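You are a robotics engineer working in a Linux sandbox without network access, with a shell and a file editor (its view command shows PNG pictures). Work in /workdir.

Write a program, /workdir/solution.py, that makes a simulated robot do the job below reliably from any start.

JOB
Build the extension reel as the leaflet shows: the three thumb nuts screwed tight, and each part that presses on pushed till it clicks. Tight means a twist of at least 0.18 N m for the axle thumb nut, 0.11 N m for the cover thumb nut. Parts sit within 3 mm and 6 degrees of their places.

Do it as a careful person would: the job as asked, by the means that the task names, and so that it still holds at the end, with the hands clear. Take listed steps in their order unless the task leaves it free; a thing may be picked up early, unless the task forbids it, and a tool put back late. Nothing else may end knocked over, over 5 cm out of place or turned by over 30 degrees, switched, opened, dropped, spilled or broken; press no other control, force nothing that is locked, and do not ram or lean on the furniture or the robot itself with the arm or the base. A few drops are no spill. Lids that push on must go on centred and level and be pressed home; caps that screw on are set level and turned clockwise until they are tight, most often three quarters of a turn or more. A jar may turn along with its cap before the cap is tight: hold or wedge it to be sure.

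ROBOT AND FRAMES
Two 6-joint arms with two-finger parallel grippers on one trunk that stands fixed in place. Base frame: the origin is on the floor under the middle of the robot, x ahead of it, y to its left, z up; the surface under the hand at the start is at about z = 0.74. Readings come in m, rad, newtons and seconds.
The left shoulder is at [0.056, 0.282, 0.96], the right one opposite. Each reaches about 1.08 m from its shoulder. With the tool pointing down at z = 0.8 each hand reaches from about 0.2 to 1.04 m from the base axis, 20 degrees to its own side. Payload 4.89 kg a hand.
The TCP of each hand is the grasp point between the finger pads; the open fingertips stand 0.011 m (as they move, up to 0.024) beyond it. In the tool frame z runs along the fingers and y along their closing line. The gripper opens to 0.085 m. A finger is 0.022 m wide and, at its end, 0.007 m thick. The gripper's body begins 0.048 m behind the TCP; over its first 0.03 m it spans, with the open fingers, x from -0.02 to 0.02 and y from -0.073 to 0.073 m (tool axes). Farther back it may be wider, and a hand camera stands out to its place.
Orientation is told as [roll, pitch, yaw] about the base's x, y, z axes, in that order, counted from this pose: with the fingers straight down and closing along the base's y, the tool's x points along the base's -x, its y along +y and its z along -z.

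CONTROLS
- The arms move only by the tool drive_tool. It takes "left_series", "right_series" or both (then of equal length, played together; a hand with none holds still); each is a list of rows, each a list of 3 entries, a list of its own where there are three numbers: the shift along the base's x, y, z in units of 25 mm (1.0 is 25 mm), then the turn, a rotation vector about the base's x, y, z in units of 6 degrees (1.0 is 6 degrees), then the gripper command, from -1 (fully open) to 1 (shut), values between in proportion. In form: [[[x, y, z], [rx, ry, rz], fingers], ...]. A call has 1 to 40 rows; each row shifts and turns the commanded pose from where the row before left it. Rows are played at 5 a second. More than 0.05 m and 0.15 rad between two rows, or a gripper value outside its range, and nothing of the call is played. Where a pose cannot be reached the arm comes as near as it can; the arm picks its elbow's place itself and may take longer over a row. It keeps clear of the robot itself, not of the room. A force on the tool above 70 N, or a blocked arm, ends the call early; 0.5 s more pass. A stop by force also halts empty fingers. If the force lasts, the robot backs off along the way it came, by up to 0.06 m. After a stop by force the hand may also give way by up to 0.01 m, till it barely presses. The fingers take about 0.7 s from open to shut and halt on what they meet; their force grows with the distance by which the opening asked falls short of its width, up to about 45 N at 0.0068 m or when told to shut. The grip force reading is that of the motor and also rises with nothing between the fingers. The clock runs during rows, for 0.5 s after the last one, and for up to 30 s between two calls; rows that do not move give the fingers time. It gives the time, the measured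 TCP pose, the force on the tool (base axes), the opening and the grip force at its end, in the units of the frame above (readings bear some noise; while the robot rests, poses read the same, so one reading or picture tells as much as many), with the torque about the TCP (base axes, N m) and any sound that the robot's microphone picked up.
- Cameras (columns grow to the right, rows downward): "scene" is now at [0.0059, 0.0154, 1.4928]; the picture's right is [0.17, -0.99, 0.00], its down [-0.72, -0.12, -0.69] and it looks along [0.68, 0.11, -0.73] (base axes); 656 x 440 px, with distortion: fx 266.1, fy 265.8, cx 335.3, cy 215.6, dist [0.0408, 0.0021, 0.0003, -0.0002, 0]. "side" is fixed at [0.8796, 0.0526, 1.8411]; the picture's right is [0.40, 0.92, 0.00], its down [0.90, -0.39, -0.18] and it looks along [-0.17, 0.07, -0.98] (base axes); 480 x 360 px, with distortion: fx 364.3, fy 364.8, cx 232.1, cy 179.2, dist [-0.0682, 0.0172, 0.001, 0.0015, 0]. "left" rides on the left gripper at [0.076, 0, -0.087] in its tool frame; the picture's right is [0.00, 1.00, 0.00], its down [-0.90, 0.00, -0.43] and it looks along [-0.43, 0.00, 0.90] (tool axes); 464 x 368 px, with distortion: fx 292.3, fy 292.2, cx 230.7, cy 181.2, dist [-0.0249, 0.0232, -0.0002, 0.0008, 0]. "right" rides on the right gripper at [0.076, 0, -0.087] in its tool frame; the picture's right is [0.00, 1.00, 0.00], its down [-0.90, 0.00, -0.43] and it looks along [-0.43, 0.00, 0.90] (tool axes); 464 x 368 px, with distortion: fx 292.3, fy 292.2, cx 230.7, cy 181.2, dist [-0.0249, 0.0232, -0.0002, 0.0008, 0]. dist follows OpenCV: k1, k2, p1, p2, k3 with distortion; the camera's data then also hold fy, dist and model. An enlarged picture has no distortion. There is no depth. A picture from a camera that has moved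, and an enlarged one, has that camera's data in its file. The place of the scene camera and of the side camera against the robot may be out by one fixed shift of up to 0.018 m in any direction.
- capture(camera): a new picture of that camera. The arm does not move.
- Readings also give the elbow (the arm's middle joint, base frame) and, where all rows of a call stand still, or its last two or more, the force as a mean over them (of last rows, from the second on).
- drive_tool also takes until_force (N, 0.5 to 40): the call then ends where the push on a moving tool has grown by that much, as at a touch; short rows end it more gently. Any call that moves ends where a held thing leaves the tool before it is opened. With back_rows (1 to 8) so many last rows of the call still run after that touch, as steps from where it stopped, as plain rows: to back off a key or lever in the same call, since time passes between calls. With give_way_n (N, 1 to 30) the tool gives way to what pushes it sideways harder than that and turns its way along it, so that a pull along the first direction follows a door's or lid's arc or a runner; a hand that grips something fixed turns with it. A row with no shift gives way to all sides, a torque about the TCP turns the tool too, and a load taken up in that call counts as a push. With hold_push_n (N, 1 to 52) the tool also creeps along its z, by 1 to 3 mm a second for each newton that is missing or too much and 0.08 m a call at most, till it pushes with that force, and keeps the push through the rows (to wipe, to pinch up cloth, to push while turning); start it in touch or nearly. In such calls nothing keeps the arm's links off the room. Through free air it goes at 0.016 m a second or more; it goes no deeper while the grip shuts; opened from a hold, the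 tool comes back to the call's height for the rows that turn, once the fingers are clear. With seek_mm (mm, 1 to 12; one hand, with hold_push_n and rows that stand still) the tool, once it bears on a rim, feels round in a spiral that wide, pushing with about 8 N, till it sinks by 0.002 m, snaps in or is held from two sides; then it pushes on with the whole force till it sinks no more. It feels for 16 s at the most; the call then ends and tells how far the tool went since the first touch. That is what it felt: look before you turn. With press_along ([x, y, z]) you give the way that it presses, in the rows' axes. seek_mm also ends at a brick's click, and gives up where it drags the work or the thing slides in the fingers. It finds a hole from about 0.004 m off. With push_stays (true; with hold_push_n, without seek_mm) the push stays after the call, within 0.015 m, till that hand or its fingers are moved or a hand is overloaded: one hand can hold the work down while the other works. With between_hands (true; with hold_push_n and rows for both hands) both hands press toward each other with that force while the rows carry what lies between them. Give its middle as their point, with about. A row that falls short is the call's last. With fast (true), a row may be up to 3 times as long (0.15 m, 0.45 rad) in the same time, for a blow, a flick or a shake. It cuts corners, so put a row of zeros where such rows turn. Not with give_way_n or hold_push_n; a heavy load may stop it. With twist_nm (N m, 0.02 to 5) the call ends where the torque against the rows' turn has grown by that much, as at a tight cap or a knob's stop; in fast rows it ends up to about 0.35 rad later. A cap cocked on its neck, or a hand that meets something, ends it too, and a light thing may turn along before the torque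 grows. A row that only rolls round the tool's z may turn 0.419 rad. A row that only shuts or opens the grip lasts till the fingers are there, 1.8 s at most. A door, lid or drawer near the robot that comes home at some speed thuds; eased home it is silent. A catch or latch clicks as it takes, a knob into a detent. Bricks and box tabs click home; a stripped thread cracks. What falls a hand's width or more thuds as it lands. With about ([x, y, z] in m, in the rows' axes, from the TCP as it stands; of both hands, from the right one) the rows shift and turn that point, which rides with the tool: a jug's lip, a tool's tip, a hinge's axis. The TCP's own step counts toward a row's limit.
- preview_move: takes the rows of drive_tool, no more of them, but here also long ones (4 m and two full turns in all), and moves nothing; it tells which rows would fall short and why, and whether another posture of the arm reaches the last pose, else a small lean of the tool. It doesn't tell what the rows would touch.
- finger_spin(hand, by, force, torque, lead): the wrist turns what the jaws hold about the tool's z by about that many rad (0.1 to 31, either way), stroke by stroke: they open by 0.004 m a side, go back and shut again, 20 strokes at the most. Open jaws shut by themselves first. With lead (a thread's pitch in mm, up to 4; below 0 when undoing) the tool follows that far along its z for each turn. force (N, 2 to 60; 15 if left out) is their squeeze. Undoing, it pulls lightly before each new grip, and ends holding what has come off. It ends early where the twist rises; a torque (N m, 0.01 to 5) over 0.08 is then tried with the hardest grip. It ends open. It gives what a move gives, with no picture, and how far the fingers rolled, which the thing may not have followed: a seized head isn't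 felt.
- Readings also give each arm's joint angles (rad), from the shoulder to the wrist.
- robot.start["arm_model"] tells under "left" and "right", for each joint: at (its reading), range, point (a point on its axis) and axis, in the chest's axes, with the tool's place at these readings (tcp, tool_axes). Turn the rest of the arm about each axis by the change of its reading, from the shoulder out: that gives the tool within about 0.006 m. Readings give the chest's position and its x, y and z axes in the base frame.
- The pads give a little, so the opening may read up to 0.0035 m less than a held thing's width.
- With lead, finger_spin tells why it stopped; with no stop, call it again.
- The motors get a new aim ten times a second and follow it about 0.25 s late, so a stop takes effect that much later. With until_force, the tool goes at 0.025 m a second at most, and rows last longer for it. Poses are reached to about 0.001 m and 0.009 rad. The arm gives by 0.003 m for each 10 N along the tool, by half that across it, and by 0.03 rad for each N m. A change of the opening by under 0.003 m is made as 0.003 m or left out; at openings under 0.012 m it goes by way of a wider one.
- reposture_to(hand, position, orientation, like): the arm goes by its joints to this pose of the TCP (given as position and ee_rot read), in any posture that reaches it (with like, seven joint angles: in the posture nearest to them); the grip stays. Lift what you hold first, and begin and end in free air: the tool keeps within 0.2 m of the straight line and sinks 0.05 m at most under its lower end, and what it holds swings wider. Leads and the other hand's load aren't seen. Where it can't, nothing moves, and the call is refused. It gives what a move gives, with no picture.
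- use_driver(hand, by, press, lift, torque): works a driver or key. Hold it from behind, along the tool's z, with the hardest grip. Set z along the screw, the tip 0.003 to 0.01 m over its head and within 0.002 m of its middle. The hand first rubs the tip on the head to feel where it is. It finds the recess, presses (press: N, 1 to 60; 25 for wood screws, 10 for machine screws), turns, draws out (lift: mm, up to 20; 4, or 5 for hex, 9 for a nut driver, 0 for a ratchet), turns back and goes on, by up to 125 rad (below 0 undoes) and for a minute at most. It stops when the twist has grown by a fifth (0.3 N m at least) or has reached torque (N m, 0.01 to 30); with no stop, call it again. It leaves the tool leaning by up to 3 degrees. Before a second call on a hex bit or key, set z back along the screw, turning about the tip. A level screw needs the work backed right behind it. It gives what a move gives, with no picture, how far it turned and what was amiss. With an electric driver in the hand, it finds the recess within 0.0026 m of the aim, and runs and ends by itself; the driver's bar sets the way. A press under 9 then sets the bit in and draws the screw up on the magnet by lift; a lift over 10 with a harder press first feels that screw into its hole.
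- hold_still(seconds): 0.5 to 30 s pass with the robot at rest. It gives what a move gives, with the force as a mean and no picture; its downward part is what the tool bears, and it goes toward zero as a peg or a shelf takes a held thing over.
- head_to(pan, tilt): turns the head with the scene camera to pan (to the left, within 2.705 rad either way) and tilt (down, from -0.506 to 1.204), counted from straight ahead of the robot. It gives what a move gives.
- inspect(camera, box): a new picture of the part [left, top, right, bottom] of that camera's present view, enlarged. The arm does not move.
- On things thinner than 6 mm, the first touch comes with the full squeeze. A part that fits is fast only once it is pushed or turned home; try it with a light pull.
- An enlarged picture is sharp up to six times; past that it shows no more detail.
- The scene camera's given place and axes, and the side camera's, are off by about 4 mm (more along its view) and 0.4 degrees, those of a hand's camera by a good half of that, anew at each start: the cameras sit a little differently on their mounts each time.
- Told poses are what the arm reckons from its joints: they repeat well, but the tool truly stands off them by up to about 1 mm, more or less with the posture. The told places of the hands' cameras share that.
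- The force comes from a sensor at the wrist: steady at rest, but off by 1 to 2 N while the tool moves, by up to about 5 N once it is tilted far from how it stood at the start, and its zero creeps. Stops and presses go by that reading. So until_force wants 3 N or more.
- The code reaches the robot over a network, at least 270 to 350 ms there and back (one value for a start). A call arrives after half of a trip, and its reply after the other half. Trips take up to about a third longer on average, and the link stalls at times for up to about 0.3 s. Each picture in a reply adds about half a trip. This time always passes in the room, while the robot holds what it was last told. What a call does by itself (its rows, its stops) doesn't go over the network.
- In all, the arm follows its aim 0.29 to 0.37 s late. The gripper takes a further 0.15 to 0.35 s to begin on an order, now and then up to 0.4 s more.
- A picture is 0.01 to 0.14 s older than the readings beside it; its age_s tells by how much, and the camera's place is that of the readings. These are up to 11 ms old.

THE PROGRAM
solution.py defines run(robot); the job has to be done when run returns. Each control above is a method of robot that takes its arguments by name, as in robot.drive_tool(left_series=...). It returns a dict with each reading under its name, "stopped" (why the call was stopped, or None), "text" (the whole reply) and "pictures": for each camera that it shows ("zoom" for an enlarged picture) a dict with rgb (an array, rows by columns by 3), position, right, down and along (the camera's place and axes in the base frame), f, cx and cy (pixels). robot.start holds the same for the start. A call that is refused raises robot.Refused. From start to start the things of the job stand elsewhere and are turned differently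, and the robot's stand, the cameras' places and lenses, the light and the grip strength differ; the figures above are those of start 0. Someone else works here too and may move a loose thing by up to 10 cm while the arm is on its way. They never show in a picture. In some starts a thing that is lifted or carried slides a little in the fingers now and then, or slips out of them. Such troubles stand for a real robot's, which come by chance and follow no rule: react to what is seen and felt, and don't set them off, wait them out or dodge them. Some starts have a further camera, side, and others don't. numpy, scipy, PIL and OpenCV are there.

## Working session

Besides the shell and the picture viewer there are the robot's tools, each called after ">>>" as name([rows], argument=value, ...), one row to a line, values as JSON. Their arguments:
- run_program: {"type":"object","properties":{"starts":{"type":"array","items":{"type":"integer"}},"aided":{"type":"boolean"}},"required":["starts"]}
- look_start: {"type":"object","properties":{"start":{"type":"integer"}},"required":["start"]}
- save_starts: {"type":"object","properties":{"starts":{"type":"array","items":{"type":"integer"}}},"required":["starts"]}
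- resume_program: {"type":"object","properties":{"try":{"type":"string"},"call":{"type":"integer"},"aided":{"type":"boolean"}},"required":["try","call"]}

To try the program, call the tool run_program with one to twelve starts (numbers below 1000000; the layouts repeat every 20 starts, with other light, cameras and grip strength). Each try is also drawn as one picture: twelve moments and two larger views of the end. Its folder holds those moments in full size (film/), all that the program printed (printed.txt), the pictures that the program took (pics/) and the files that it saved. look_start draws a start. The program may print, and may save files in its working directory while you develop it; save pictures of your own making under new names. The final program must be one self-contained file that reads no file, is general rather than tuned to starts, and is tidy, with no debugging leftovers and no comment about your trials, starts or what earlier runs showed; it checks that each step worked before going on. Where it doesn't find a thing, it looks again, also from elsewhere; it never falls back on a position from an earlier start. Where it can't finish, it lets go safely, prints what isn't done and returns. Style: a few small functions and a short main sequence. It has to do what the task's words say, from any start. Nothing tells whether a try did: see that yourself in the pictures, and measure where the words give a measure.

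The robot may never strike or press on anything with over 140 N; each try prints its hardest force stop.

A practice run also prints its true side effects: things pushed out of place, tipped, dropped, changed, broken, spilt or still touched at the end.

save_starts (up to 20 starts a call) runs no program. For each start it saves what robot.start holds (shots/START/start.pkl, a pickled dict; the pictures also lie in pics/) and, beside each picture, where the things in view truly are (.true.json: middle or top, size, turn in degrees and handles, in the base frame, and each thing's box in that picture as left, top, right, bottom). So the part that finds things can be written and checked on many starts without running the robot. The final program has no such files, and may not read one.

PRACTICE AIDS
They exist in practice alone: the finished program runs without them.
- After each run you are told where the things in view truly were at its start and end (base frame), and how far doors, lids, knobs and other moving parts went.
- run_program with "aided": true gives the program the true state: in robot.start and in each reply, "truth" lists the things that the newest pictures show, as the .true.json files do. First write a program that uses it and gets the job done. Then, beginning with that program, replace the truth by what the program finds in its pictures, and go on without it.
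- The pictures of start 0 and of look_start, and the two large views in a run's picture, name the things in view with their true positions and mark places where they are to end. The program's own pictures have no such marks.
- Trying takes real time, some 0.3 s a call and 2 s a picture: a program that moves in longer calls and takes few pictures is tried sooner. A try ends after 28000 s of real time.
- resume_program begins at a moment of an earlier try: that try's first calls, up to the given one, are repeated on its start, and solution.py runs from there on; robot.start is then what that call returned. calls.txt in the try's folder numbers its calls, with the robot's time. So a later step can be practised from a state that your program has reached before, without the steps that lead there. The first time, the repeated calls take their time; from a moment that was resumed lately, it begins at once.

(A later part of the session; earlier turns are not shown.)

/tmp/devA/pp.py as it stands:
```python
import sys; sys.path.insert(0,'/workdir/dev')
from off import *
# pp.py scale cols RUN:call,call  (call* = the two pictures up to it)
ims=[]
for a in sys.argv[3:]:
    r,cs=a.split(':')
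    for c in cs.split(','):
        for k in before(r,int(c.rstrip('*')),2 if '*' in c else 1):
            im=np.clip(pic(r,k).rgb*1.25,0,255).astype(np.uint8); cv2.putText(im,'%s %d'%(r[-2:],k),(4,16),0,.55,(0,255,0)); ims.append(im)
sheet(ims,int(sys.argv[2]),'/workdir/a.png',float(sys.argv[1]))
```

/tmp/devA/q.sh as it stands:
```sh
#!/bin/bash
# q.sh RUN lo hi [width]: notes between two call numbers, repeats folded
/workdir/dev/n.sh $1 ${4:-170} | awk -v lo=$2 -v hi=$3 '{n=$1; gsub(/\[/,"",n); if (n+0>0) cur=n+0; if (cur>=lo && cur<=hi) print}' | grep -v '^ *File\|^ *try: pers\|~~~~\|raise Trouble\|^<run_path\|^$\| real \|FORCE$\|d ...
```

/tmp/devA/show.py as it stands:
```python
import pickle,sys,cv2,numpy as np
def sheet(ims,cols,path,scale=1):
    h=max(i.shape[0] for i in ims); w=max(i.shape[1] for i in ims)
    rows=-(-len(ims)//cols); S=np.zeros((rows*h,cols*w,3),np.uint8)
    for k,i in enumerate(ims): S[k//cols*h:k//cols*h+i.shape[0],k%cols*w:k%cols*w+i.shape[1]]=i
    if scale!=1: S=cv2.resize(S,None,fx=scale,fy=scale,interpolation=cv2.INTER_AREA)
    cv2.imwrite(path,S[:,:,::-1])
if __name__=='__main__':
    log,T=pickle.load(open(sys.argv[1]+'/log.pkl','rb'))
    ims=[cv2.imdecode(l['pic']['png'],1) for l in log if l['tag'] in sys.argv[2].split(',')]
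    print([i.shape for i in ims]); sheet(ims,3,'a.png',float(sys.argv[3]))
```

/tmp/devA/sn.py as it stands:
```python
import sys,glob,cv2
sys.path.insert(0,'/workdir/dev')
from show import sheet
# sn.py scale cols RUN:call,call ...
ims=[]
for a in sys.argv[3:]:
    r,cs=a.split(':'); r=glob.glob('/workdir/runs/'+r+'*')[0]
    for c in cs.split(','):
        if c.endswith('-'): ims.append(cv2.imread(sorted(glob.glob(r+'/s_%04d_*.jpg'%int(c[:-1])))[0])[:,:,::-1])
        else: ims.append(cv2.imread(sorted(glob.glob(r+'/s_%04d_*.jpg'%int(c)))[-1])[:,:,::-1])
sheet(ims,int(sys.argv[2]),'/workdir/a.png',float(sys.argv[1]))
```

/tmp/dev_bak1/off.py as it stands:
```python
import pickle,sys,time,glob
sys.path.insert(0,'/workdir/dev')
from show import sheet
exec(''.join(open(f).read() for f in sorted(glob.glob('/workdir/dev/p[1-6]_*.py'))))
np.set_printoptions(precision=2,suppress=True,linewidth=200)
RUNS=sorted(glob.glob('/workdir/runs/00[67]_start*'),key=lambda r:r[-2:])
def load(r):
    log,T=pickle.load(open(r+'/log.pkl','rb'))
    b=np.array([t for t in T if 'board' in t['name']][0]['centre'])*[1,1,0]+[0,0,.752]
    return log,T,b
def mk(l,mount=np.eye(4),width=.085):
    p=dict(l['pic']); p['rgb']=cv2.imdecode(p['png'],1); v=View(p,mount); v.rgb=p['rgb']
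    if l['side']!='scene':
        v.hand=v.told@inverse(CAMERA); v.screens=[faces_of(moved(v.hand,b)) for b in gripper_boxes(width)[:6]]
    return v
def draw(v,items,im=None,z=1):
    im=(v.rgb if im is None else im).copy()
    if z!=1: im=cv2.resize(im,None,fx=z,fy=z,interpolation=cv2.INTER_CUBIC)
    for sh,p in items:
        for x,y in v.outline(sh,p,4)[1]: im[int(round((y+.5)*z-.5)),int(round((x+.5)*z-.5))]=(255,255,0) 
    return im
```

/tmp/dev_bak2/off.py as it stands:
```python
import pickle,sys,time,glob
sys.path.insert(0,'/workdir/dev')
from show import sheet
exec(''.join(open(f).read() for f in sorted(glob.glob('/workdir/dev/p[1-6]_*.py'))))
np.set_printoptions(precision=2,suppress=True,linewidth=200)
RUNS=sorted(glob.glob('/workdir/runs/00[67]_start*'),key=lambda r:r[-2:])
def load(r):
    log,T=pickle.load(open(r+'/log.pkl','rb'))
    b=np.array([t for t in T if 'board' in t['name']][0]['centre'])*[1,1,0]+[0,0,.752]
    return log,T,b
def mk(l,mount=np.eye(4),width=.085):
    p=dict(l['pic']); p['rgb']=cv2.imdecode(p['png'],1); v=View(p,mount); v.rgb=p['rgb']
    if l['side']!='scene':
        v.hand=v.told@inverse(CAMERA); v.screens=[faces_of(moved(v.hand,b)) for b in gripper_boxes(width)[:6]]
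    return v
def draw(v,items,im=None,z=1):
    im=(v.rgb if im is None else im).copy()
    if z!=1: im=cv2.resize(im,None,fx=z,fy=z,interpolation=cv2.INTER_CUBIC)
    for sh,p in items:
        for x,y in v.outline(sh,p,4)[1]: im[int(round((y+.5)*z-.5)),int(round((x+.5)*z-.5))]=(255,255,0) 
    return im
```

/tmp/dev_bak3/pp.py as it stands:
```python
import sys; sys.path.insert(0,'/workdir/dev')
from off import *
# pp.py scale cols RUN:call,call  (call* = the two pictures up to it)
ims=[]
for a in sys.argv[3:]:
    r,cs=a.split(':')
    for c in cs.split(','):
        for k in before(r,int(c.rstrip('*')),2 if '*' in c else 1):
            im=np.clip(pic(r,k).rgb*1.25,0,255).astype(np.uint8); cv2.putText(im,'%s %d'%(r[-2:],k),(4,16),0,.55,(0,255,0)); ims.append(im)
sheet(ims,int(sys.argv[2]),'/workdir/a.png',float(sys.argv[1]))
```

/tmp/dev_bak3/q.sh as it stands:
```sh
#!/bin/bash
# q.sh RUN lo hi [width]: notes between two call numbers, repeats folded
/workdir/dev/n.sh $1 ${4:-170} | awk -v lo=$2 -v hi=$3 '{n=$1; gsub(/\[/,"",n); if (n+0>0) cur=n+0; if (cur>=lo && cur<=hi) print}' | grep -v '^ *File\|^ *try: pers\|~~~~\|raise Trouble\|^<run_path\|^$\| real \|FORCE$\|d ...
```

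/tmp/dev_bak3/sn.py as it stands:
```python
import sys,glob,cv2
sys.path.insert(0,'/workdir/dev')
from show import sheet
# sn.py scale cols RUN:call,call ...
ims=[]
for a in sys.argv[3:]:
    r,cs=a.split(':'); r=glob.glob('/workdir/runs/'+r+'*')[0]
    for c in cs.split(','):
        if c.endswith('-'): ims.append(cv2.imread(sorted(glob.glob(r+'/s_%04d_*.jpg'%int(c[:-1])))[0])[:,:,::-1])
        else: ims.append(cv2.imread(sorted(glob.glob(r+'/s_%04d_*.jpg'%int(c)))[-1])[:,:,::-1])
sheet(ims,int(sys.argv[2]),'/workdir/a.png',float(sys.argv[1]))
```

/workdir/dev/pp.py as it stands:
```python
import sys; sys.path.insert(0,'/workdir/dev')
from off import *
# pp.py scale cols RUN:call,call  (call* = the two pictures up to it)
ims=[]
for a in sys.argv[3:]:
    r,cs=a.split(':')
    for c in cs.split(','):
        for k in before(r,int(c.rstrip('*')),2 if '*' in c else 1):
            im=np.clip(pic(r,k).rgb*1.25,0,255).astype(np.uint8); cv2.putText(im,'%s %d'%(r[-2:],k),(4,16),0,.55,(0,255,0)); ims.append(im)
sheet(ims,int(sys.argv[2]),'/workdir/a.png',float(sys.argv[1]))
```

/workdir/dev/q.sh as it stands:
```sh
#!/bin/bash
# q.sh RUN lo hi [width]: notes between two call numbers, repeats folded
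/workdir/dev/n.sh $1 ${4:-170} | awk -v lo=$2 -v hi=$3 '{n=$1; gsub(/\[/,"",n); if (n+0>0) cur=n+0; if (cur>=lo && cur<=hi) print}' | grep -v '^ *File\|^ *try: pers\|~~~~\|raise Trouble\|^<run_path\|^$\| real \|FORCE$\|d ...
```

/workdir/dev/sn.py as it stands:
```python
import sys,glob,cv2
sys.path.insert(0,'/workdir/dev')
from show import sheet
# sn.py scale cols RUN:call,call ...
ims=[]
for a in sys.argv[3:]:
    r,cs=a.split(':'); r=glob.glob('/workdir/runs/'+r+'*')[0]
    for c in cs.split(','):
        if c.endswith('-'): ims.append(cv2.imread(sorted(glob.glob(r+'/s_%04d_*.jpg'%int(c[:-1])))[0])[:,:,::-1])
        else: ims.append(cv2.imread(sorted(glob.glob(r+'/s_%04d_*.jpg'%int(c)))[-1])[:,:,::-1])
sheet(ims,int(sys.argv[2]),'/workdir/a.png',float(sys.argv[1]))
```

```bash
cd /workdir; cat /tmp/ps.txt | head -20; cat /tmp/rand1.txt | awk 'length>40' | cut -c1-420; echo; cat /tmp/slip1.txt | awk 'length>40' | cut -c1-420
```

```text
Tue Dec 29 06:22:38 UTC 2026
USER       PID %CPU %MEM    VSZ   RSS TTY      STAT START   TIME COMMAND
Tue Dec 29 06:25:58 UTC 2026
USER       PID %CPU %MEM    VSZ   RSS TTY      STAT START   TIME COMMAND
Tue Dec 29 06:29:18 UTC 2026
USER       PID %CPU %MEM    VSZ   RSS TTY      STAT START   TIME COMMAND
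100: 358 calls 4 plans 18s TROUBLE the axle washer cannot be gripped where it lies | FAILED all attempts at this step came to nothing
101: 358 calls 4 plans 17s TROUBLE the axle washer cannot be gripped where it lies | FAILED all attempts at this step came to nothing
102: 360 calls 4 plans 21s TROUBLE the axle thumb nut cannot be gripped where it lies | FAILED all attempts at this step came to nothing
103: 346 calls 3 plans 15s TROUBLE the axle washer cannot be gripped where it lies | FAILED all attempts at this step came to nothing
104: 358 calls 4 plans 19s TROUBLE the axle washer cannot be gripped where it lies | FAILED all attempts at this step came to nothing
105: 360 calls 4 plans 23s TROUBLE the axle washer cannot be gripped where it lies | FAILED all attempts at this step came to nothing
106: 342 calls 3 plans 19s TROUBLE the axle washer cannot be gripped where it lies | FAILED all attempts at this step came to nothing
107: 342 calls 3 plans 19s TROUBLE the axle washer cannot be gripped where it lies | FAILED all attempts at this step came to nothing
108: 326 calls 2 plans 15s TROUBLE the axle washer cannot be gripped where it lies | FAILED all attempts at this step came to nothing
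109: 358 calls 4 plans 28s TROUBLE the axle washer cannot be gripped where it lies | FAILED all attempts at this step came to nothing
110: 342 calls 3 plans 22s TROUBLE the axle washer cannot be gripped where it lies | FAILED all attempts at this step came to nothing
111: 342 calls 3 plans 18s TROUBLE the axle washer cannot be gripped where it lies | FAILED all attempts at this step came to nothing
112: 588 calls 13 plans 55s TROUBLE the cover thumb nut 2 cannot be gripped where it lies | FAILED all attempts at this step came to nothing
113: 358 calls 4 plans 23s TROUBLE the axle washer cannot be gripped where it lies | FAILED all attempts at this step came to nothing
114: 326 calls 2 plans 16s TROUBLE the axle washer cannot be gripped where it lies | FAILED all attempts at this step came to nothing
115: 342 calls 3 plans 51s TROUBLE the axle washer cannot be gripped where it lies | FAILED all attempts at this step came to nothing
116: 358 calls 4 plans 103s TROUBLE the axle washer cannot be gripped where it lies | FAILED all attempts at this step came to nothing
117: 358 calls 4 plans 193s TROUBLE the axle washer cannot be gripped where it lies | FAILED all attempts at this step came to nothing
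118: 360 calls 4 plans 172s FAILED the axle washer is not to be found
119: 490 calls 9 plans 113s TROUBLE the lead guide cannot be gripped where it lies | FAILED all attempts at this step came to nothing
120: 358 calls 4 plans 68s TROUBLE the axle washer cannot be gripped where it lies | FAILED all attempts at this step came to nothing
121: 358 calls 4 plans 54s TROUBLE the axle washer cannot be gripped where it lies | FAILED all attempts at this step came to nothing
122: 342 calls 3 plans 41s TROUBLE the axle washer cannot be gripped where it lies | FAILED all attempts at this step came to nothing
123: 344 calls 3 plans 24s TROUBLE the axle washer cannot be gripped where it lies | FAILED all attempts at this step came to nothing
124: 358 calls 4 plans 26s TROUBLE the axle washer cannot be gripped where it lies | FAILED all attempts at this step came to nothing
125: 514 calls 10 plans 46s TROUBLE the cover thumb nut 1 cannot be gripped where it lies | FAILED all attempts at this step came to nothing
126: 548 calls 12 plans 52s TROUBLE the cover thumb nut 1 cannot be gripped where it lies | FAILED all attempts at this step came to nothing
127: 342 calls 3 plans 18s TROUBLE the axle washer cannot be gripped where it lies | FAILED all attempts at this step came to nothing
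128: 344 calls 3 plans 16s TROUBLE the axle washer cannot be gripped where it lies | FAILED all attempts at this step came to nothing
129: 344 calls 3 plans 18s TROUBLE the axle washer cannot be gripped where it lies | FAILED all attempts at this step came to nothing
130: 342 calls 3 plans 19s TROUBLE the axle washer cannot be gripped where it lies | FAILED all attempts at this step came to nothing
131: 342 calls 3 plans 24s TROUBLE the axle washer cannot be gripped where it lies | FAILED all attempts at this step came to nothing
132: 378 calls 5 plans 39s TROUBLE the axle thumb nut cannot be gripped where it lies | FAILED all attempts at this step came to nothing
133: 342 calls 3 plans 20s TROUBLE the axle washer cannot be gripped where it lies | FAILED all attempts at this step came to nothing
134: 360 calls 4 plans 25s TROUBLE the axle thumb nut cannot be gripped where it lies | FAILED all attempts at this step came to nothing
135: 342 calls 3 plans 20s TROUBLE the axle washer cannot be gripped where it lies | FAILED all attempts at this step came to nothing
136: 342 calls 3 plans 21s TROUBLE the axle washer cannot be gripped where it lies | FAILED all attempts at this step came to nothing
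137: 342 calls 3 plans 19s TROUBLE the axle washer cannot be gripped where it lies | FAILED all attempts at this step came to nothing
138: 344 calls 3 plans 22s TROUBLE the axle washer cannot be gripped where it lies | FAILED all attempts at this step came to nothing
139: 342 calls 3 plans 22s TROUBLE the axle washer cannot be gripped where it lies | FAILED all attempts at this step came to nothing

200: 353 calls 3 plans 17s BAD slip axle washer [0.051, 0.205, 0.0] 0 | TROUBLE the axle washer cannot be gripped where it lies | FAILED all attempts at this step came to nothing
201: 1303 calls 42 plans 112s TROUBLE the fingers met something on their way to the drum cover
203: 355 calls 3 plans 20s BAD slip axle washer [-0.001, 0.315, 0.0] 0 | TROUBLE the axle washer cannot be gripped where it lies | FAILED all attempts at this step came to nothing
204: 477 calls 7 plans 26s BAD slip axle thumb nut [-0.024, 0.247, 0.0] 0 | BAD slip carrying handle [-0.072, -0.235, 0.01] 90 | BAD slip carrying handle [-0.082, 0.078, 0.035] 180 | TROUBLE the carrying handle cannot be gripped where it lies | FAILED all attempts at this step came to nothing
205: 382 calls 4 plans 20s BAD slip reel drum [-0.019, 0.079, 0.053] 0 | BAD slip axle washer [-0.038, 0.104, -0.0] 0 | TROUBLE the axle washer cannot be gripped where it lies | FAILED all attempts at this step came to nothing
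207: 423 calls 6 plans 23s BAD slip bearing bush [0.095, 0.375, 0.019] 90 | BAD slip reel drum [0.042, 0.234, -0.0] 0 | BAD slip axle washer [0.018, 0.122, -0.0] 0 | TROUBLE the axle washer cannot be gripped where it lies | FAILED all attempts at this step came to nothing
208: 354 calls 3 plans 15s BAD slip axle washer [-0.012, 0.365, 0.0] 0 | TROUBLE the axle washer cannot be gripped where it lies | FAILED all attempts at this step came to nothing
209: 396 calls 5 plans 19s BAD slip bearing bush [0.023, 0.098, 0.019] 90 | BAD slip axle washer [0.056, 0.301, -0.0] 0 | TROUBLE the axle washer cannot be gripped where it lies | FAILED all attempts at this step came to nothing
210: 387 calls 5 plans 22s BAD slip axle thumb nut [0.072, 0.203, 0.014] 180 | TROUBLE the axle thumb nut cannot be gripped where it lies | FAILED all attempts at this step came to nothing
211: 353 calls 3 plans 14s BAD slip axle washer [0.011, 0.115, -0.0] 0 | TROUBLE the axle washer cannot be gripped where it lies | FAILED all attempts at this step came to nothing
214: 447 calls 7 plans 30s BAD slip bearing bush [0.002, 0.064, 0.028] 90 | BAD slip bearing bush [0.009, 0.062, 0.009] 0 | BAD slip axle washer [0.006, 0.152, -0.0] 0 | TROUBLE the axle washer cannot be gripped where it lies | FAILED all attempts at this step came to nothing
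215: 382 calls 4 plans 17s BAD slip reel drum [-0.04, -0.015, 0.053] 0 | BAD slip axle washer [-0.033, 0.014, 0.015] 0 | TROUBLE the axle washer cannot be gripped where it lies | FAILED all attempts at this step came to nothing
218: 846 calls 20 plans 56s BAD slip drum cover [0.043, -0.099, 0.053] 0 | BAD slip cover thumb nut 1 [-0.176, -0.176, -0.002] 90 | BAD slip cover thumb nut 1 [0.025, -0.187, 0.01] 90 | BAD slip thermal cutout [0.043, 0.03, 0.087] 180 | TROUBLE the thermal cutout cannot be gripped where it lies | FAILED all attempts at this step came to nothing
219: 413 calls 5 plans 17s BAD slip reel drum [0.031, 0.195, 0.0] 0 | BAD slip reel drum [-0.023, -0.004, 0.053] 0 | BAD slip axle washer [0.114, 0.084, 0.0] 0 | TROUBLE the axle washer cannot be gripped where it lies | FAILED all attempts at this step came to nothing
220: 416 calls 6 plans 25s BAD slip reel drum [-0.01, 0.252, 0.0] 0 | BAD slip axle thumb nut [0.036, -0.015, 0.03] 90 | TROUBLE the axle thumb nut cannot be gripped where it lies | FAILED all attempts at this step came to nothing
221: 411 calls 5 plans 16s BAD slip reel drum [0.031, 0.222, -0.0] 0 | BAD slip reel drum [-0.041, 0.054, 0.053] 0 | BAD slip axle washer [-0.128, 0.029, -0.0] 0 | TROUBLE the axle washer cannot be gripped where it lies | FAILED all attempts at this step came to nothing
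222: 861 calls 22 plans 57s BAD slip thermal cutout [-0.037, -0.241, 0.008] 90 | BAD slip thermal cutout [-0.016, -0.218, 0.01] 90 | BAD slip crank grip [0.005, -0.178, 0.0] 0 | BAD slip socket module [0.099, 0.317, 0.028] 180 | TROUBLE the socket module cannot be gripped where it lies | FAILED all attempts at this step came to nothing
223: 428 calls 5 plans 19s BAD slip carrying handle [-0.093, 0.14, 0.035] 180 | TROUBLE the carrying handle cannot be gripped where it lies | FAILED all attempts at this step came to nothing
224: 409 calls 5 plans 16s BAD slip reel drum [-0.03, 0.199, 0.0] 0 | BAD slip reel drum [0.058, 0.001, 0.053] 0 | BAD slip axle washer [0.009, 0.169, 0.0] 0 | TROUBLE the axle washer cannot be gripped where it lies | FAILED all attempts at this step came to nothing
225: 811 calls 21 plans 96s BAD slip cover thumb nut 1 [0.025, -0.079, 0.068] 90 | BAD slip cover thumb nut 1 [0.042, -0.106, 0.01] 90 | BAD slip thermal cutout [0.01, -0.345, 0.01] 90 | BAD slip crank grip [0.168, -0.322, 0.019] 180 | TROUBLE the crank grip cannot be gripped where it lies | FAILED all attempts at this step came to nothing
227: 353 calls 3 plans 15s BAD slip axle washer [-0.038, 0.146, -0.0] 0 | TROUBLE the axle washer cannot be gripped where it lies | FAILED all attempts at this step came to nothing
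228: 603 calls 13 plans 42s BAD slip carrying handle [-0.151, 0.073, 0.01] 90 | BAD slip lead guide [-0.059, 0.384, 0.006] 90 | BAD slip lead guide [-0.02, 0.124, 0.011] 90 | TROUBLE the lead guide cannot be gripped where it lies | FAILED all attempts at this step came to nothing
229: 353 calls 3 plans 22s BAD slip axle washer [0.037, 0.263, -0.0] 0 | TROUBLE the axle washer cannot be gripped where it lies | FAILED all attempts at this step came to nothing
```

```bash
cd /workdir && for s in 61 62 64 65 66 67 68 69 71 73 74 75; do echo "== $s"; grep -h "TROUBLE\|ALIGN\|FAILED\|END\|DETOUR" runs/017_start$s/notes.txt | cut -c1-150 | awk '{printf "%s; ", $0} END {print ""}' | sed 's/TROUBLE //g; s/drum cover/cov/g'; done
```

```text
== 61
395 1079s ALIGN reel drum -4.75; 412 1124s ALIGN reel drum -0.14; 565 1779s ALIGN cov 9.32; 582 1824s ALIGN cov -0.07; 763 2242s ALIGN cov -25.72; 779 2284s ALIGN cov -36.85; 793 2324s ALIGN cov -4.26; 810 2366s ALIGN cov -0.50; 811 2377s END 0 real 3734.45; 
== 62
166 409s the reel drum did not come up with the hand; 366 1052s the place for the lead guide is not where it was; 411 1167s ALIGN reel drum -0.68; 428 1208s the fingers missed the cov; 576 1840s ALIGN cov 6.11; 591 1878s ALIGN cov 0.19; 747 2255s the socket module did not come up with the hand; 798 2365s ALIGN cov 0.41; 799 2377s END 0 real 3683.69; 
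== 64
304 865s the carrying handle does not sit in the fingers as it should; 411 1092s ALIGN reel drum -0.89; 586 1756s ALIGN cov 47.44; 603 1799s ALIGN cov 18.84; 617 1835s ALIGN cov 2.56; 631 1870s ALIGN cov 0.16; 814 2269s ALIGN cov 48.42; 829 2312s ALIGN cov 14.17; 846 2356s the cov is not to be seen; 854 2379s the cov is not to be seen; 862 2403s the cov is not to be seen; 870 2426s the cov is not to be seen; 878 2450s the cov is not to be seen; 886 2474s ALIGN cov -103.44; 897 2512s the shell is not to be seen; 901 2520s the shell is not to be seen; 905 2528s the shell is not to be seen; 909 2536s the shell is not to be seen; 909 2536s FAILED all attempts at this step came to nothing; 910 2540s END 1 real 3882.01; 
== 65
399 1136s ALIGN reel drum -7.94; 413 1176s ALIGN reel drum 0.10; 565 1822s ALIGN cov 3.30; 580 1863s ALIGN cov 0.19; 740 2240s ALIGN cov -0.48; 741 2252s END 0 real 3597.26; 
== 66
374 1005s ALIGN reel drum 1.92; 542 1691s ALIGN cov 5.97; 559 1732s ALIGN cov 0.16; 737 2155s ALIGN cov -0.92; 738 2166s END 0 real 3404.31; 
== 67
370 1026s ALIGN reel drum 1.56; 516 1651s ALIGN cov -9.39; 531 1688s ALIGN cov 12.30; 548 1730s ALIGN cov -0.02; 711 2109s ALIGN cov -0.70; 712 2119s END 0 real 3360.11; 
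== 68
194 475s the axle washer did not come up with the hand; 221 533s the left arm was stopped in row 7 (left hand): the held thing left the tool; the commanded pose is now the measured one; 233 553s the axle washer cannot be gripped where it lies; 307 760s the axle washer cannot be gripped where it lies; 307 760s the axle washer cannot be gripped where it lies; 307 760s the axle washer cannot be gripped where it lies; 381 969s the axle washer cannot be gripped where it lies; 381 969s the axle washer cannot be gripped where it lies; 381 969s the axle washer cannot be gripped where it lies; 381 969s FAILED all attempts at this step came to nothing; 382 978s END 14 real 1170.68; 
== 69
380 1075s ALIGN reel drum -0.59; 582 1826s ALIGN cov 3.08; 596 1866s ALIGN cov -0.20; 776 2287s ALIGN cov -0.43; 777 2298s END 0 real 3792.85; 
== 71
367 1028s ALIGN reel drum 0.14; 521 1682s ALIGN cov 65.03; 538 1729s ALIGN cov -13.87; 555 1772s ALIGN cov 0.26; 733 2201s ALIGN cov 47.19; 749 2246s ALIGN cov 8.04; 765 2291s ALIGN cov 29.20; 779 2331s ALIGN cov -0.37; 780 2342s END 0 real 3852.41; 
== 73
389 1132s ALIGN reel drum -3.42; 403 1171s ALIGN reel drum -0.43; 549 1806s ALIGN cov 0.19; 672 2108s the crank grip is not in its place; 690 2157s the crank grip is not where it was; 697 2181s the crank grip is not where it was; 757 2351s the crank grip is not where it was; 774 2394s the crank grip is not where it was; 798 2458s the right arm found no free way; 885 2668s the crank grip is not in its place; 903 2717s the crank grip is not where it was; 910 2747s the crank grip is not where it was; 910 2747s FAILED all attempts at this step came to nothing; 911 2752s END 3 real 3917.78; 
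== 74
606 1465s FAILED all attempts at this step came to nothing; 607 1468s END 12 real 2131.80; 
== 75
340 990s DETOUR; 414 1175s ALIGN reel drum 1.07; 568 1821s ALIGN cov 70.52; 583 1863s ALIGN cov 1.98; 797 2362s ALIGN cov 2.73; 814 2404s ALIGN cov -4.36; 829 2446s ALIGN cov 1.93; 830 2456s END 0 real 3652.28; 
```

```bash
cd /workdir && dev/q.sh 017_start61 745 812 200; dev/q.sh 017_start71 715 790 200; python3 dev/sn.py 0.7 4 017_start61:763,779,793,810 017_start71:733,749,765,779 017_start64:829,846,886,897
```

```text
745 2206s press 16 -4.60 [-4.3 1.9 14.9] False
746 2208s press 22 -5.90 [-5.7 2.4 21.5] False
 [747 drive_tool] | heard: snap
747 2210s press 28 -9.60 [-6.1 3.8 27.7] True
747 2210s at [ 0.84 -0.44 0.54] [-6.1 3.8 27.7]
749 2215s KEPT socket module in
755 2223s follow drum cover [ 0.32 -0.33 0.04] 0.13 (0.80 1068.29)
755 2223s fitted socket module [0.09 0.11 0.26] tilt 0.00 (0.86 633.89) True
755 2223s standing socket module [0.09 0.11 0.81] [-0.32 -0.08 0.13]
755 2223s KEPT fitting the socket module
759 2232s find_again shell [0.04 0.6 0.25] -24.79 (0.65 209.35)
763 2242s find_again drum cover [-0.1 -0.7 -0.36] 0.03 (0.83 712.53)
763 2242s ALIGN drum cover -25.72
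775 2274s find_again shell [ 0.13 -0.19 0.71] -36.68 (0.65 198.58)
779 2284s find_again drum cover [-0.17 -0.79 -0.66] -25.55 (0.65 692.03)
779 2284s ALIGN drum cover -36.85
789 2314s find_again shell [0.36 0.53 0.72] -4.25 (0.66 209.89)
793 2324s find_again drum cover [-0.1 -0.21 -0.95] -36.84 (0.55 439.85)
793 2324s ALIGN drum cover -4.26
806 2356s find_again shell [-0.01 0.1 1.67] -0.13 (0.65 206.08)
810 2366s find_again drum cover [-1.28 -1.31 -0.25] -3.89 (0.64 444.44)
810 2366s ALIGN drum cover -0.50
810 2366s KEPT turning the drum straight
715 2164s press 22 -6.10 [-3. 0.9 21. ] False
716 2166s press 28 -7.20 [-2.4 1.6 26.6] False
 [717 drive_tool] | heard: snap
717 2168s press 34 -11.40 [-4.4 3.3 33. ] True
717 2168s at [ 1.52 -0.47 0.17] [-4.4 3.3 33. ]
719 2173s KEPT socket module in
725 2182s follow drum cover [ 1.03 -1.11 0.17] -0.11 (0.83 1016.01)
725 2182s fitted socket module [0.18 0.28 0.33] tilt 1.59 (0.85 595.33) True
725 2182s standing socket module [0.18 0.28 0.5 ] [ 0. -0.19 0.14]
725 2182s KEPT fitting the socket module
729 2191s find_again shell [0.35 0.93 0.25] 44.92 (0.63 202.10)
733 2201s find_again drum cover [-0.44 -0.98 0.05] -0.00 (0.80 612.27)
733 2201s ALIGN drum cover 47.19
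745 2236s find_again shell [0.04 0.18 0.04] 8.04 (0.61 182.17)
749 2246s find_again drum cover [-0.43 -0.71 -0.25] 47.19 (0.57 417.13)
749 2246s ALIGN drum cover 8.04
761 2281s find_again shell [-0.28 0.1 -0.13] 29.15 (0.65 194.63)
765 2291s find_again drum cover [-0.14 -0.84 0.77] 7.98 (0.72 545.47)
765 2291s ALIGN drum cover 29.20
775 2320s find_again shell [-0.38 0.72 -0.9 ] -0.33 (0.64 190.74)
779 2331s find_again drum cover [-0.94 -1.17 1.57] 29.24 (0.61 503.85)
779 2331s ALIGN drum cover -0.37
779 2331s KEPT turning the drum straight
```

View /workdir/a.png

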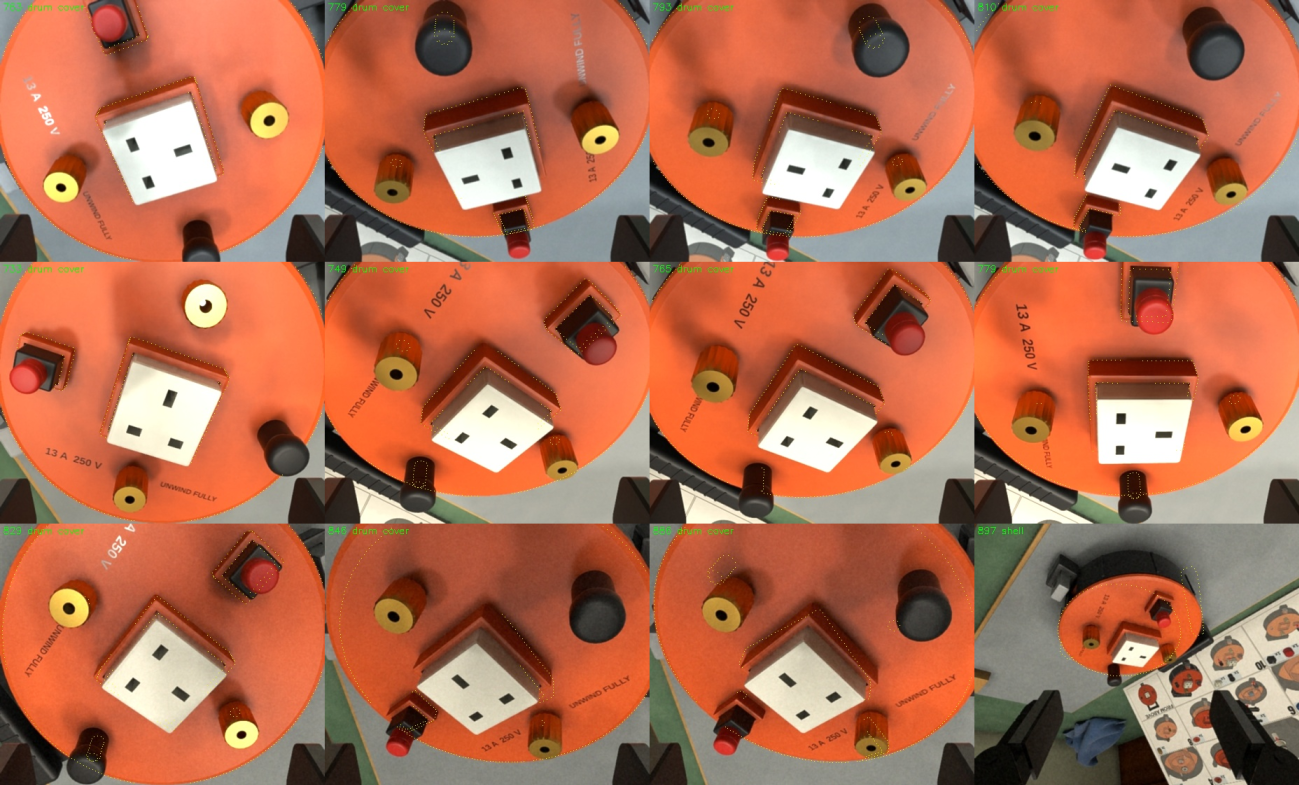

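```bash
cd /workdir && python3 dev/pp.py 0.9 3 017_start61:759*,775* 017_start71:729*; cp a.png b.png; grep -h "find_again shell" runs/017_start*/notes.txt | awk '{print $(NF-2), $(NF-1), $NF}' | tr '\n' ';'
```

```text
-4.19 (0.63 410.96);0.07 (0.53 290.31);0.02 (0.53 289.41);-0.20 (0.76 306.75);0.71 (0.78 315.62);-0.00 (0.78 317.05);-0.15 (0.78 318.75);-24.79 (0.65 209.35);-36.68 (0.65 198.58);-4.25 (0.66 209.89);-0.13 (0.65 206.08);8.74 (0.67 428.26);-0.03 (0.57 326.83);1.48 (0.79 313.39);0.59 (0.76 299.12);0.04 (0.76 297.18);0.20 (0.76 297.16);-0.51 (0.71 276.54);2.77 (0.61 388.02);0.06 (0.51 269.64);26.51 (0.66 214.09);27.52 (0.68 211.56);-8.09 (0.67 210.86);18.87 (0.67 211.55);2.50 (0.67 212.50);0.35 (0.67 211.75);47.93 (0.65 202.76);15.08 (0.62 178.72);-8.01 (0.61 181.47);-3.63 (0.61 183.41);3.70 (0.61 179.09);-4.82 (0.61 182.38);-2.09 (0.60 178.34);-8.68 (0.51 129.97);-44.64 (0.31 7.83);0.01 (0.40 66.93);-0.53 (0.39 62.70);28.47 (0.36 46.72);-6.59 (0.63 402.98);0.03 (0.48 227.25);0.05 (0.48 218.49);0.13 (0.77 307.64);-0.47 (0.76 299.81);0.02 (0.76 305.30);0.04 (0.76 303.07);-0.59 (0.72 266.06);-0.42 (0.62 394.71);-0.18 (0.52 271.78);1.88 (0.77 304.48);0.65 (0.73 282.79);0.07 (0.72 280.19);-0.15 (0.73 287.28);-0.07 (0.75 291.84);-9.12 (0.64 420.11);0.01 (0.52 281.62);2.76 (0.78 319.12);0.81 (0.78 318.07);-12.36 (0.65 221.71);12.33 (0.80 324.03);0.04 (0.79 325.18);-0.01 (0.78 316.70);0.40 (0.64 403.36);0.03 (0.64 400.52);-7.40 (0.64 412.76);0.01 (0.52 271.46);1.68 (0.77 312.54);0.06 (0.78 313.87);0.63 (0.77 301.96);-0.04 (0.77 305.18);0.05 (0.78 314.18);-0.03 (0.76 299.71);-4.98 (0.64 426.63);0.01 (0.52 279.89);15.83 (0.65 222.50);38.69 (0.67 209.72);14.59 (0.67 210.62);-14.01 (0.66 207.16);0.06 (0.66 205.33);44.92 (0.63 202.10);8.04 (0.61 182.17);29.15 (0.65 194.63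);-0.33 (0.64 190.74);-14.19 (0.61 380.85);-1.27 (0.49 242.60);-0.04 (0.50 243.54);2.96 (0.76 308.81);0.15 (0.79 311.29);0.04 (0.80 314.40);-0.10 (0.78 301.70);-0.01 (0.75 293.96);0.24 (0.62 388.07);-0.11 (0.65 426.53);-0.16 (0.56 315.01);11.78 (0.63 212.50);6.04 (0.63 202.52);47.08 (0.65 197.81);2.06 (0.65 199.01);-0.04 (0.64 198.26);-3.01 (0.64 195.03);2.53 (0.64 194.64);
```

View /workdir/b.png

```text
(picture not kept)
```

```bash
cd /workdir && cat dev/off.py | tail -n +12
```

```text
    p=dict(l['pic']); p['rgb']=cv2.imdecode(p['png'],1); v=View(p,mount); v.rgb=p['rgb']
    if l['side']!='scene':
        v.hand=v.told@inverse(CAMERA); v.screens=[faces_of(moved(v.hand,b)) for b in gripper_boxes(width)[:6]]
    return v
def draw(v,items,im=None,z=1):
    im=(v.rgb if im is None else im).copy()
    if z!=1: im=cv2.resize(im,None,fx=z,fy=z,interpolation=cv2.INTER_CUBIC)
    for sh,p in items:
        for x,y in v.outline(sh,p,4)[1]: im[int(round((y+.5)*z-.5)),int(round((x+.5)*z-.5))]=(255,255,0) 
    return im

def note(*a): pass
def snap(*a): pass
def keep(*a): pass

import json,os,re,functools
@functools.cache
def picmap(run):
    r=glob.glob('/workdir/runs/'+run+'*')[0]
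    calls=[int(l.split()[0]) for l in open(r+'/calls.txt') if 'inspect' in l]
    fs=sorted(glob.glob(r+'/pics/*zoom.json'),key=lambda f:int(os.path.basename(f).split('_')[0]))
    return dict(zip(calls[-len(fs):],fs))
def state(run,call):
    r=glob.glob('/workdir/runs/'+run+'*')[0]
    ns=sorted(int(re.findall(r'_(\d+)\.pkl',f)[0]) for f in glob.glob(r+'/state_*.pkl'))
    return pickle.load(open(r+'/state_%d.pkl'%max([n for n in ns if n<=call] or ns[:1]),'rb'))
def pic(run,call,side=None,width=.085,grey=True):
    f=picmap(run)[call]; d=json.load(open(f)); d['rgb']=cv2.imread(f[:-4]+'png')[:,:,::-1].copy()
    v=View(d,state(run,call)[1][side=='right'][0] if side else np.eye(4)); v.rgb=d['rgb']; v.hand=v.told@inverse(CAMERA)
    v.screens=v.fingers=[faces_of(moved(v.hand,b)) for b in gripper_boxes(width)[:6]]
    if side and grey: v.grey=ref(run,side)
    return v
def before(run,call,n=2): return [c for c in picmap(run) if c<=call][-n:]
def bench_at(run,call):
    class R: start=pickle.load(open('/workdir/shots/2/start.pkl','rb'))
    b=Bench(R); b.places,arms,side,b.fitted=state(run,call)[:4]; return b

def votes_im(v,sh,p,z=1.6,gain=1.3):
    im=cv2.resize(np.clip(v.rgb*gain,0,255).astype(np.uint8),None,fx=z,fy=z,interpolation=cv2.INTER_CUBIC)
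    _,px,nm=v.outline(sh,p,6)
    for a,b in zip(px,nm):
        s=v.agreement(a[None],b[None],2).sum()
        cv2.circle(im,tuple(np.round((a+.5)*z).astype(int).tolist()),2,(0,255,0) if s>.6 else (255,255,0) if s>.3 else (255,0,0),-1)
    return im
def put(ims,cols,f='/workdir/a.png',s=1):
    ims=list(ims); ims+=[ims[0]*0]*(-len(ims)%cols)
    im=np.vstack([np.hstack(ims[k:k+cols]) for k in range(0,len(ims),cols)])
    cv2.imwrite(f,cv2.resize(im,None,fx=s,fy=s,interpolation=cv2.INTER_AREA)[:,:,::-1])

@functools.cache
def overview_calls(run,side):
    L=open(glob.glob('/workdir/runs/'+run+'*')[0]+'/notes.txt').read()
    c=int(re.search(r'(\d+) \d+s calibrated '+side,L)[1]); return [k for k in picmap(run) if k>c][:4]
@functools.cache
def ref(run,side):
    pts=moved(state(run,0)[0]['board'],np.mgrid[-0.14:0.14:.01,-0.39:0.39:.01,:1].reshape(3,-1).T)
    o=np.vstack([v.tints(v.project(pts[v.shows(pts)])) for v in [pic(run,k,side,grey=False) for k in overview_calls(run,side)]])
    return np.median(o[np.abs(o[:,1])<.2],axis=0)
```

```bash
cd /workdir && dev/q.sh 017_start73 650 800 170 | head -70; python3 dev/sn.py 0.7 4 017_start73:672,690,697,757
```

```text
651 2064s grip crank grip 21.80 21.60 21.9 [-0.7 -0.8 -0.6]
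654 2070s hold [ 0.05 -0.2 0.04] [-0.05 -0.16 -0.03] (0.82 179.92) 21.60
659 2081s at [0.12 0.02 1.66] [ 0.7 -0.5 0.8]
660 2083s press 10 -0.70 [-2.1 -1. 10.4] False
661 2086s press 16 -0.70 [-3.1 -1.3 16.3] False
662 2088s press 22 -1.00 [-2. -1.6 21.4] False
663 2090s press 28 -6.40 [-2.7 -1.8 24.1] False
664 2092s press 34 -18.30 [-0.9 -0.3 22.9] False
664 2092s at [ 1.59 -0.06 -16.64] [-0.9 -0.3 22.9]
666 2097s KEPT crank grip in
672 2108s follow drum cover [-0.01 0.41 -0.28] 0.14 (0.86 909.36)
672 2108s fitted crank grip [ 0.06 -0.27 2.41] tilt 0.46 (0.87 389.27) False
672 2108s TROUBLE the crank grip is not in its place
684 2133s identify crank grip [ 0.72 -0.09 0.82] tilt 154.33 (0.53 219.64) True 3.42
688 2146s measure crank grip right [ 0.33 -7.4 6.43] tilt 155.14 (0.46 215.35)
688 2146s PLAN crank grip right lay lay 1.42 lean 112.50 pick 42.64 tips [-3. 0. 24.5]
690 2157s pregrasp [ 0.42 -0.62 0. ] (0.06 -64.72)
690 2157s TROUBLE the crank grip is not where it was
695 2175s measure crank grip left [-0.71 7.19 -7.38] tilt 151.75 (0.53 269.93)
695 2175s PLAN crank grip left lay lay 1.63 lean 112.50 pick 39.25 tips [-3. 0. 23.]
697 2181s pregrasp [ 0.53 -0.01 0. ] (0.14 -38.06)
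697 2181s TROUBLE the crank grip is not where it was
701 2191s find_again shell [-1.18 -1.21 -0.79] -0.10 (0.78 301.70)
705 2201s find_again drum cover [ 0.45 -0.03 0.07] -0.10 (0.82 884.13)
727 2248s identify socket module [0.62 0.17 0.75] tilt 0.00 (0.85 571.58) True 13.97
732 2265s identify crank grip [ 0.8 -0.13 0.75] tilt 17.60 (0.05 -73.74) True 22.43
736 2277s identify crank grip [ 0.62 -0.05 0.75] tilt 31.89 (0.26 2.33) True 3.61
740 2288s identify crank grip [ 0.71 -0.14 0.75] tilt 56.71 (0.22 4.16) True -4.54
744 2298s identify crank grip [ 0.72 -0.09 0.82] tilt 159.71 (0.52 170.04) True 3.09
748 2313s measure crank grip right [ -6.63 12.25 -25.47] tilt 36.97 (0.68 265.43)
748 2313s PLAN crank grip right lay stand 0.64 lean 22.50 pick 14.47 tips [ 1.5 0. 18.5]
753 2337s measure crank grip left [ 3.11 -15.76 25.39] tilt 160.45 (0.47 256.85)
753 2337s PLAN crank grip left stand lay 2.14 lean 112.50 pick 47.95 tips [ 3. 0. 23.]
757 2351s measure crank grip left [ 0.07 0.13 -0.29] tilt 162.69 (0.44 232.46)
757 2351s TROUBLE the crank grip is not where it was
770 2380s identify crank grip [ 0.72 -0.09 0.82] tilt 159.48 (0.54 199.87) True 3.21
774 2394s measure crank grip right [ -8.32 -6.82 -29.27] tilt 21.98 (0.54 218.38)
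774 2394s TROUBLE the crank grip is not where it was
786 2419s identify crank grip [ 0.72 -0.09 0.82] tilt 152.12 (0.52 196.73) True 9.52
790 2434s measure crank grip right [-6.83 1.52 1.18] tilt 154.38 (0.47 190.01)
790 2434s PLAN crank grip right lay lay 1.60 lean 112.50 pick 41.88 tips [ 3. 0. 24.5]
792 2445s pregrasp [ 0.62 -0.75 0. ] (0.36 56.23)
795 2451s grip crank grip 21.80 22.00 26.6 [ 0.1 -1.1 -0.6]
798 2458s SLID [(np.float64(0.30766861456588024), np.float64(-31.614735412597653)), (np.float64(0.4750529925028483), np.float64(68.64209899902345))]
798 2458s hold [-11.01 -0.78 -1. ] [-0.04 33.88 -0.4 ] (0.48 68.64) 22.00
798 2458s TROUBLE the right arm found no free wayTraceback (most recent call last):
  File "/workdir/dev/sn.py", line 10, in <module>
    else: ims.append(cv2.imread(sorted(glob.glob(r+'/s_%04d_*.jpg'%int(c)))[-1])[:,:,::-1])
                                ~~~~~~~~~~~~~~~~~~~~~~~~~~~~~~~~~~~~~~~~~~~^^^^
IndexError: list index out of range
```

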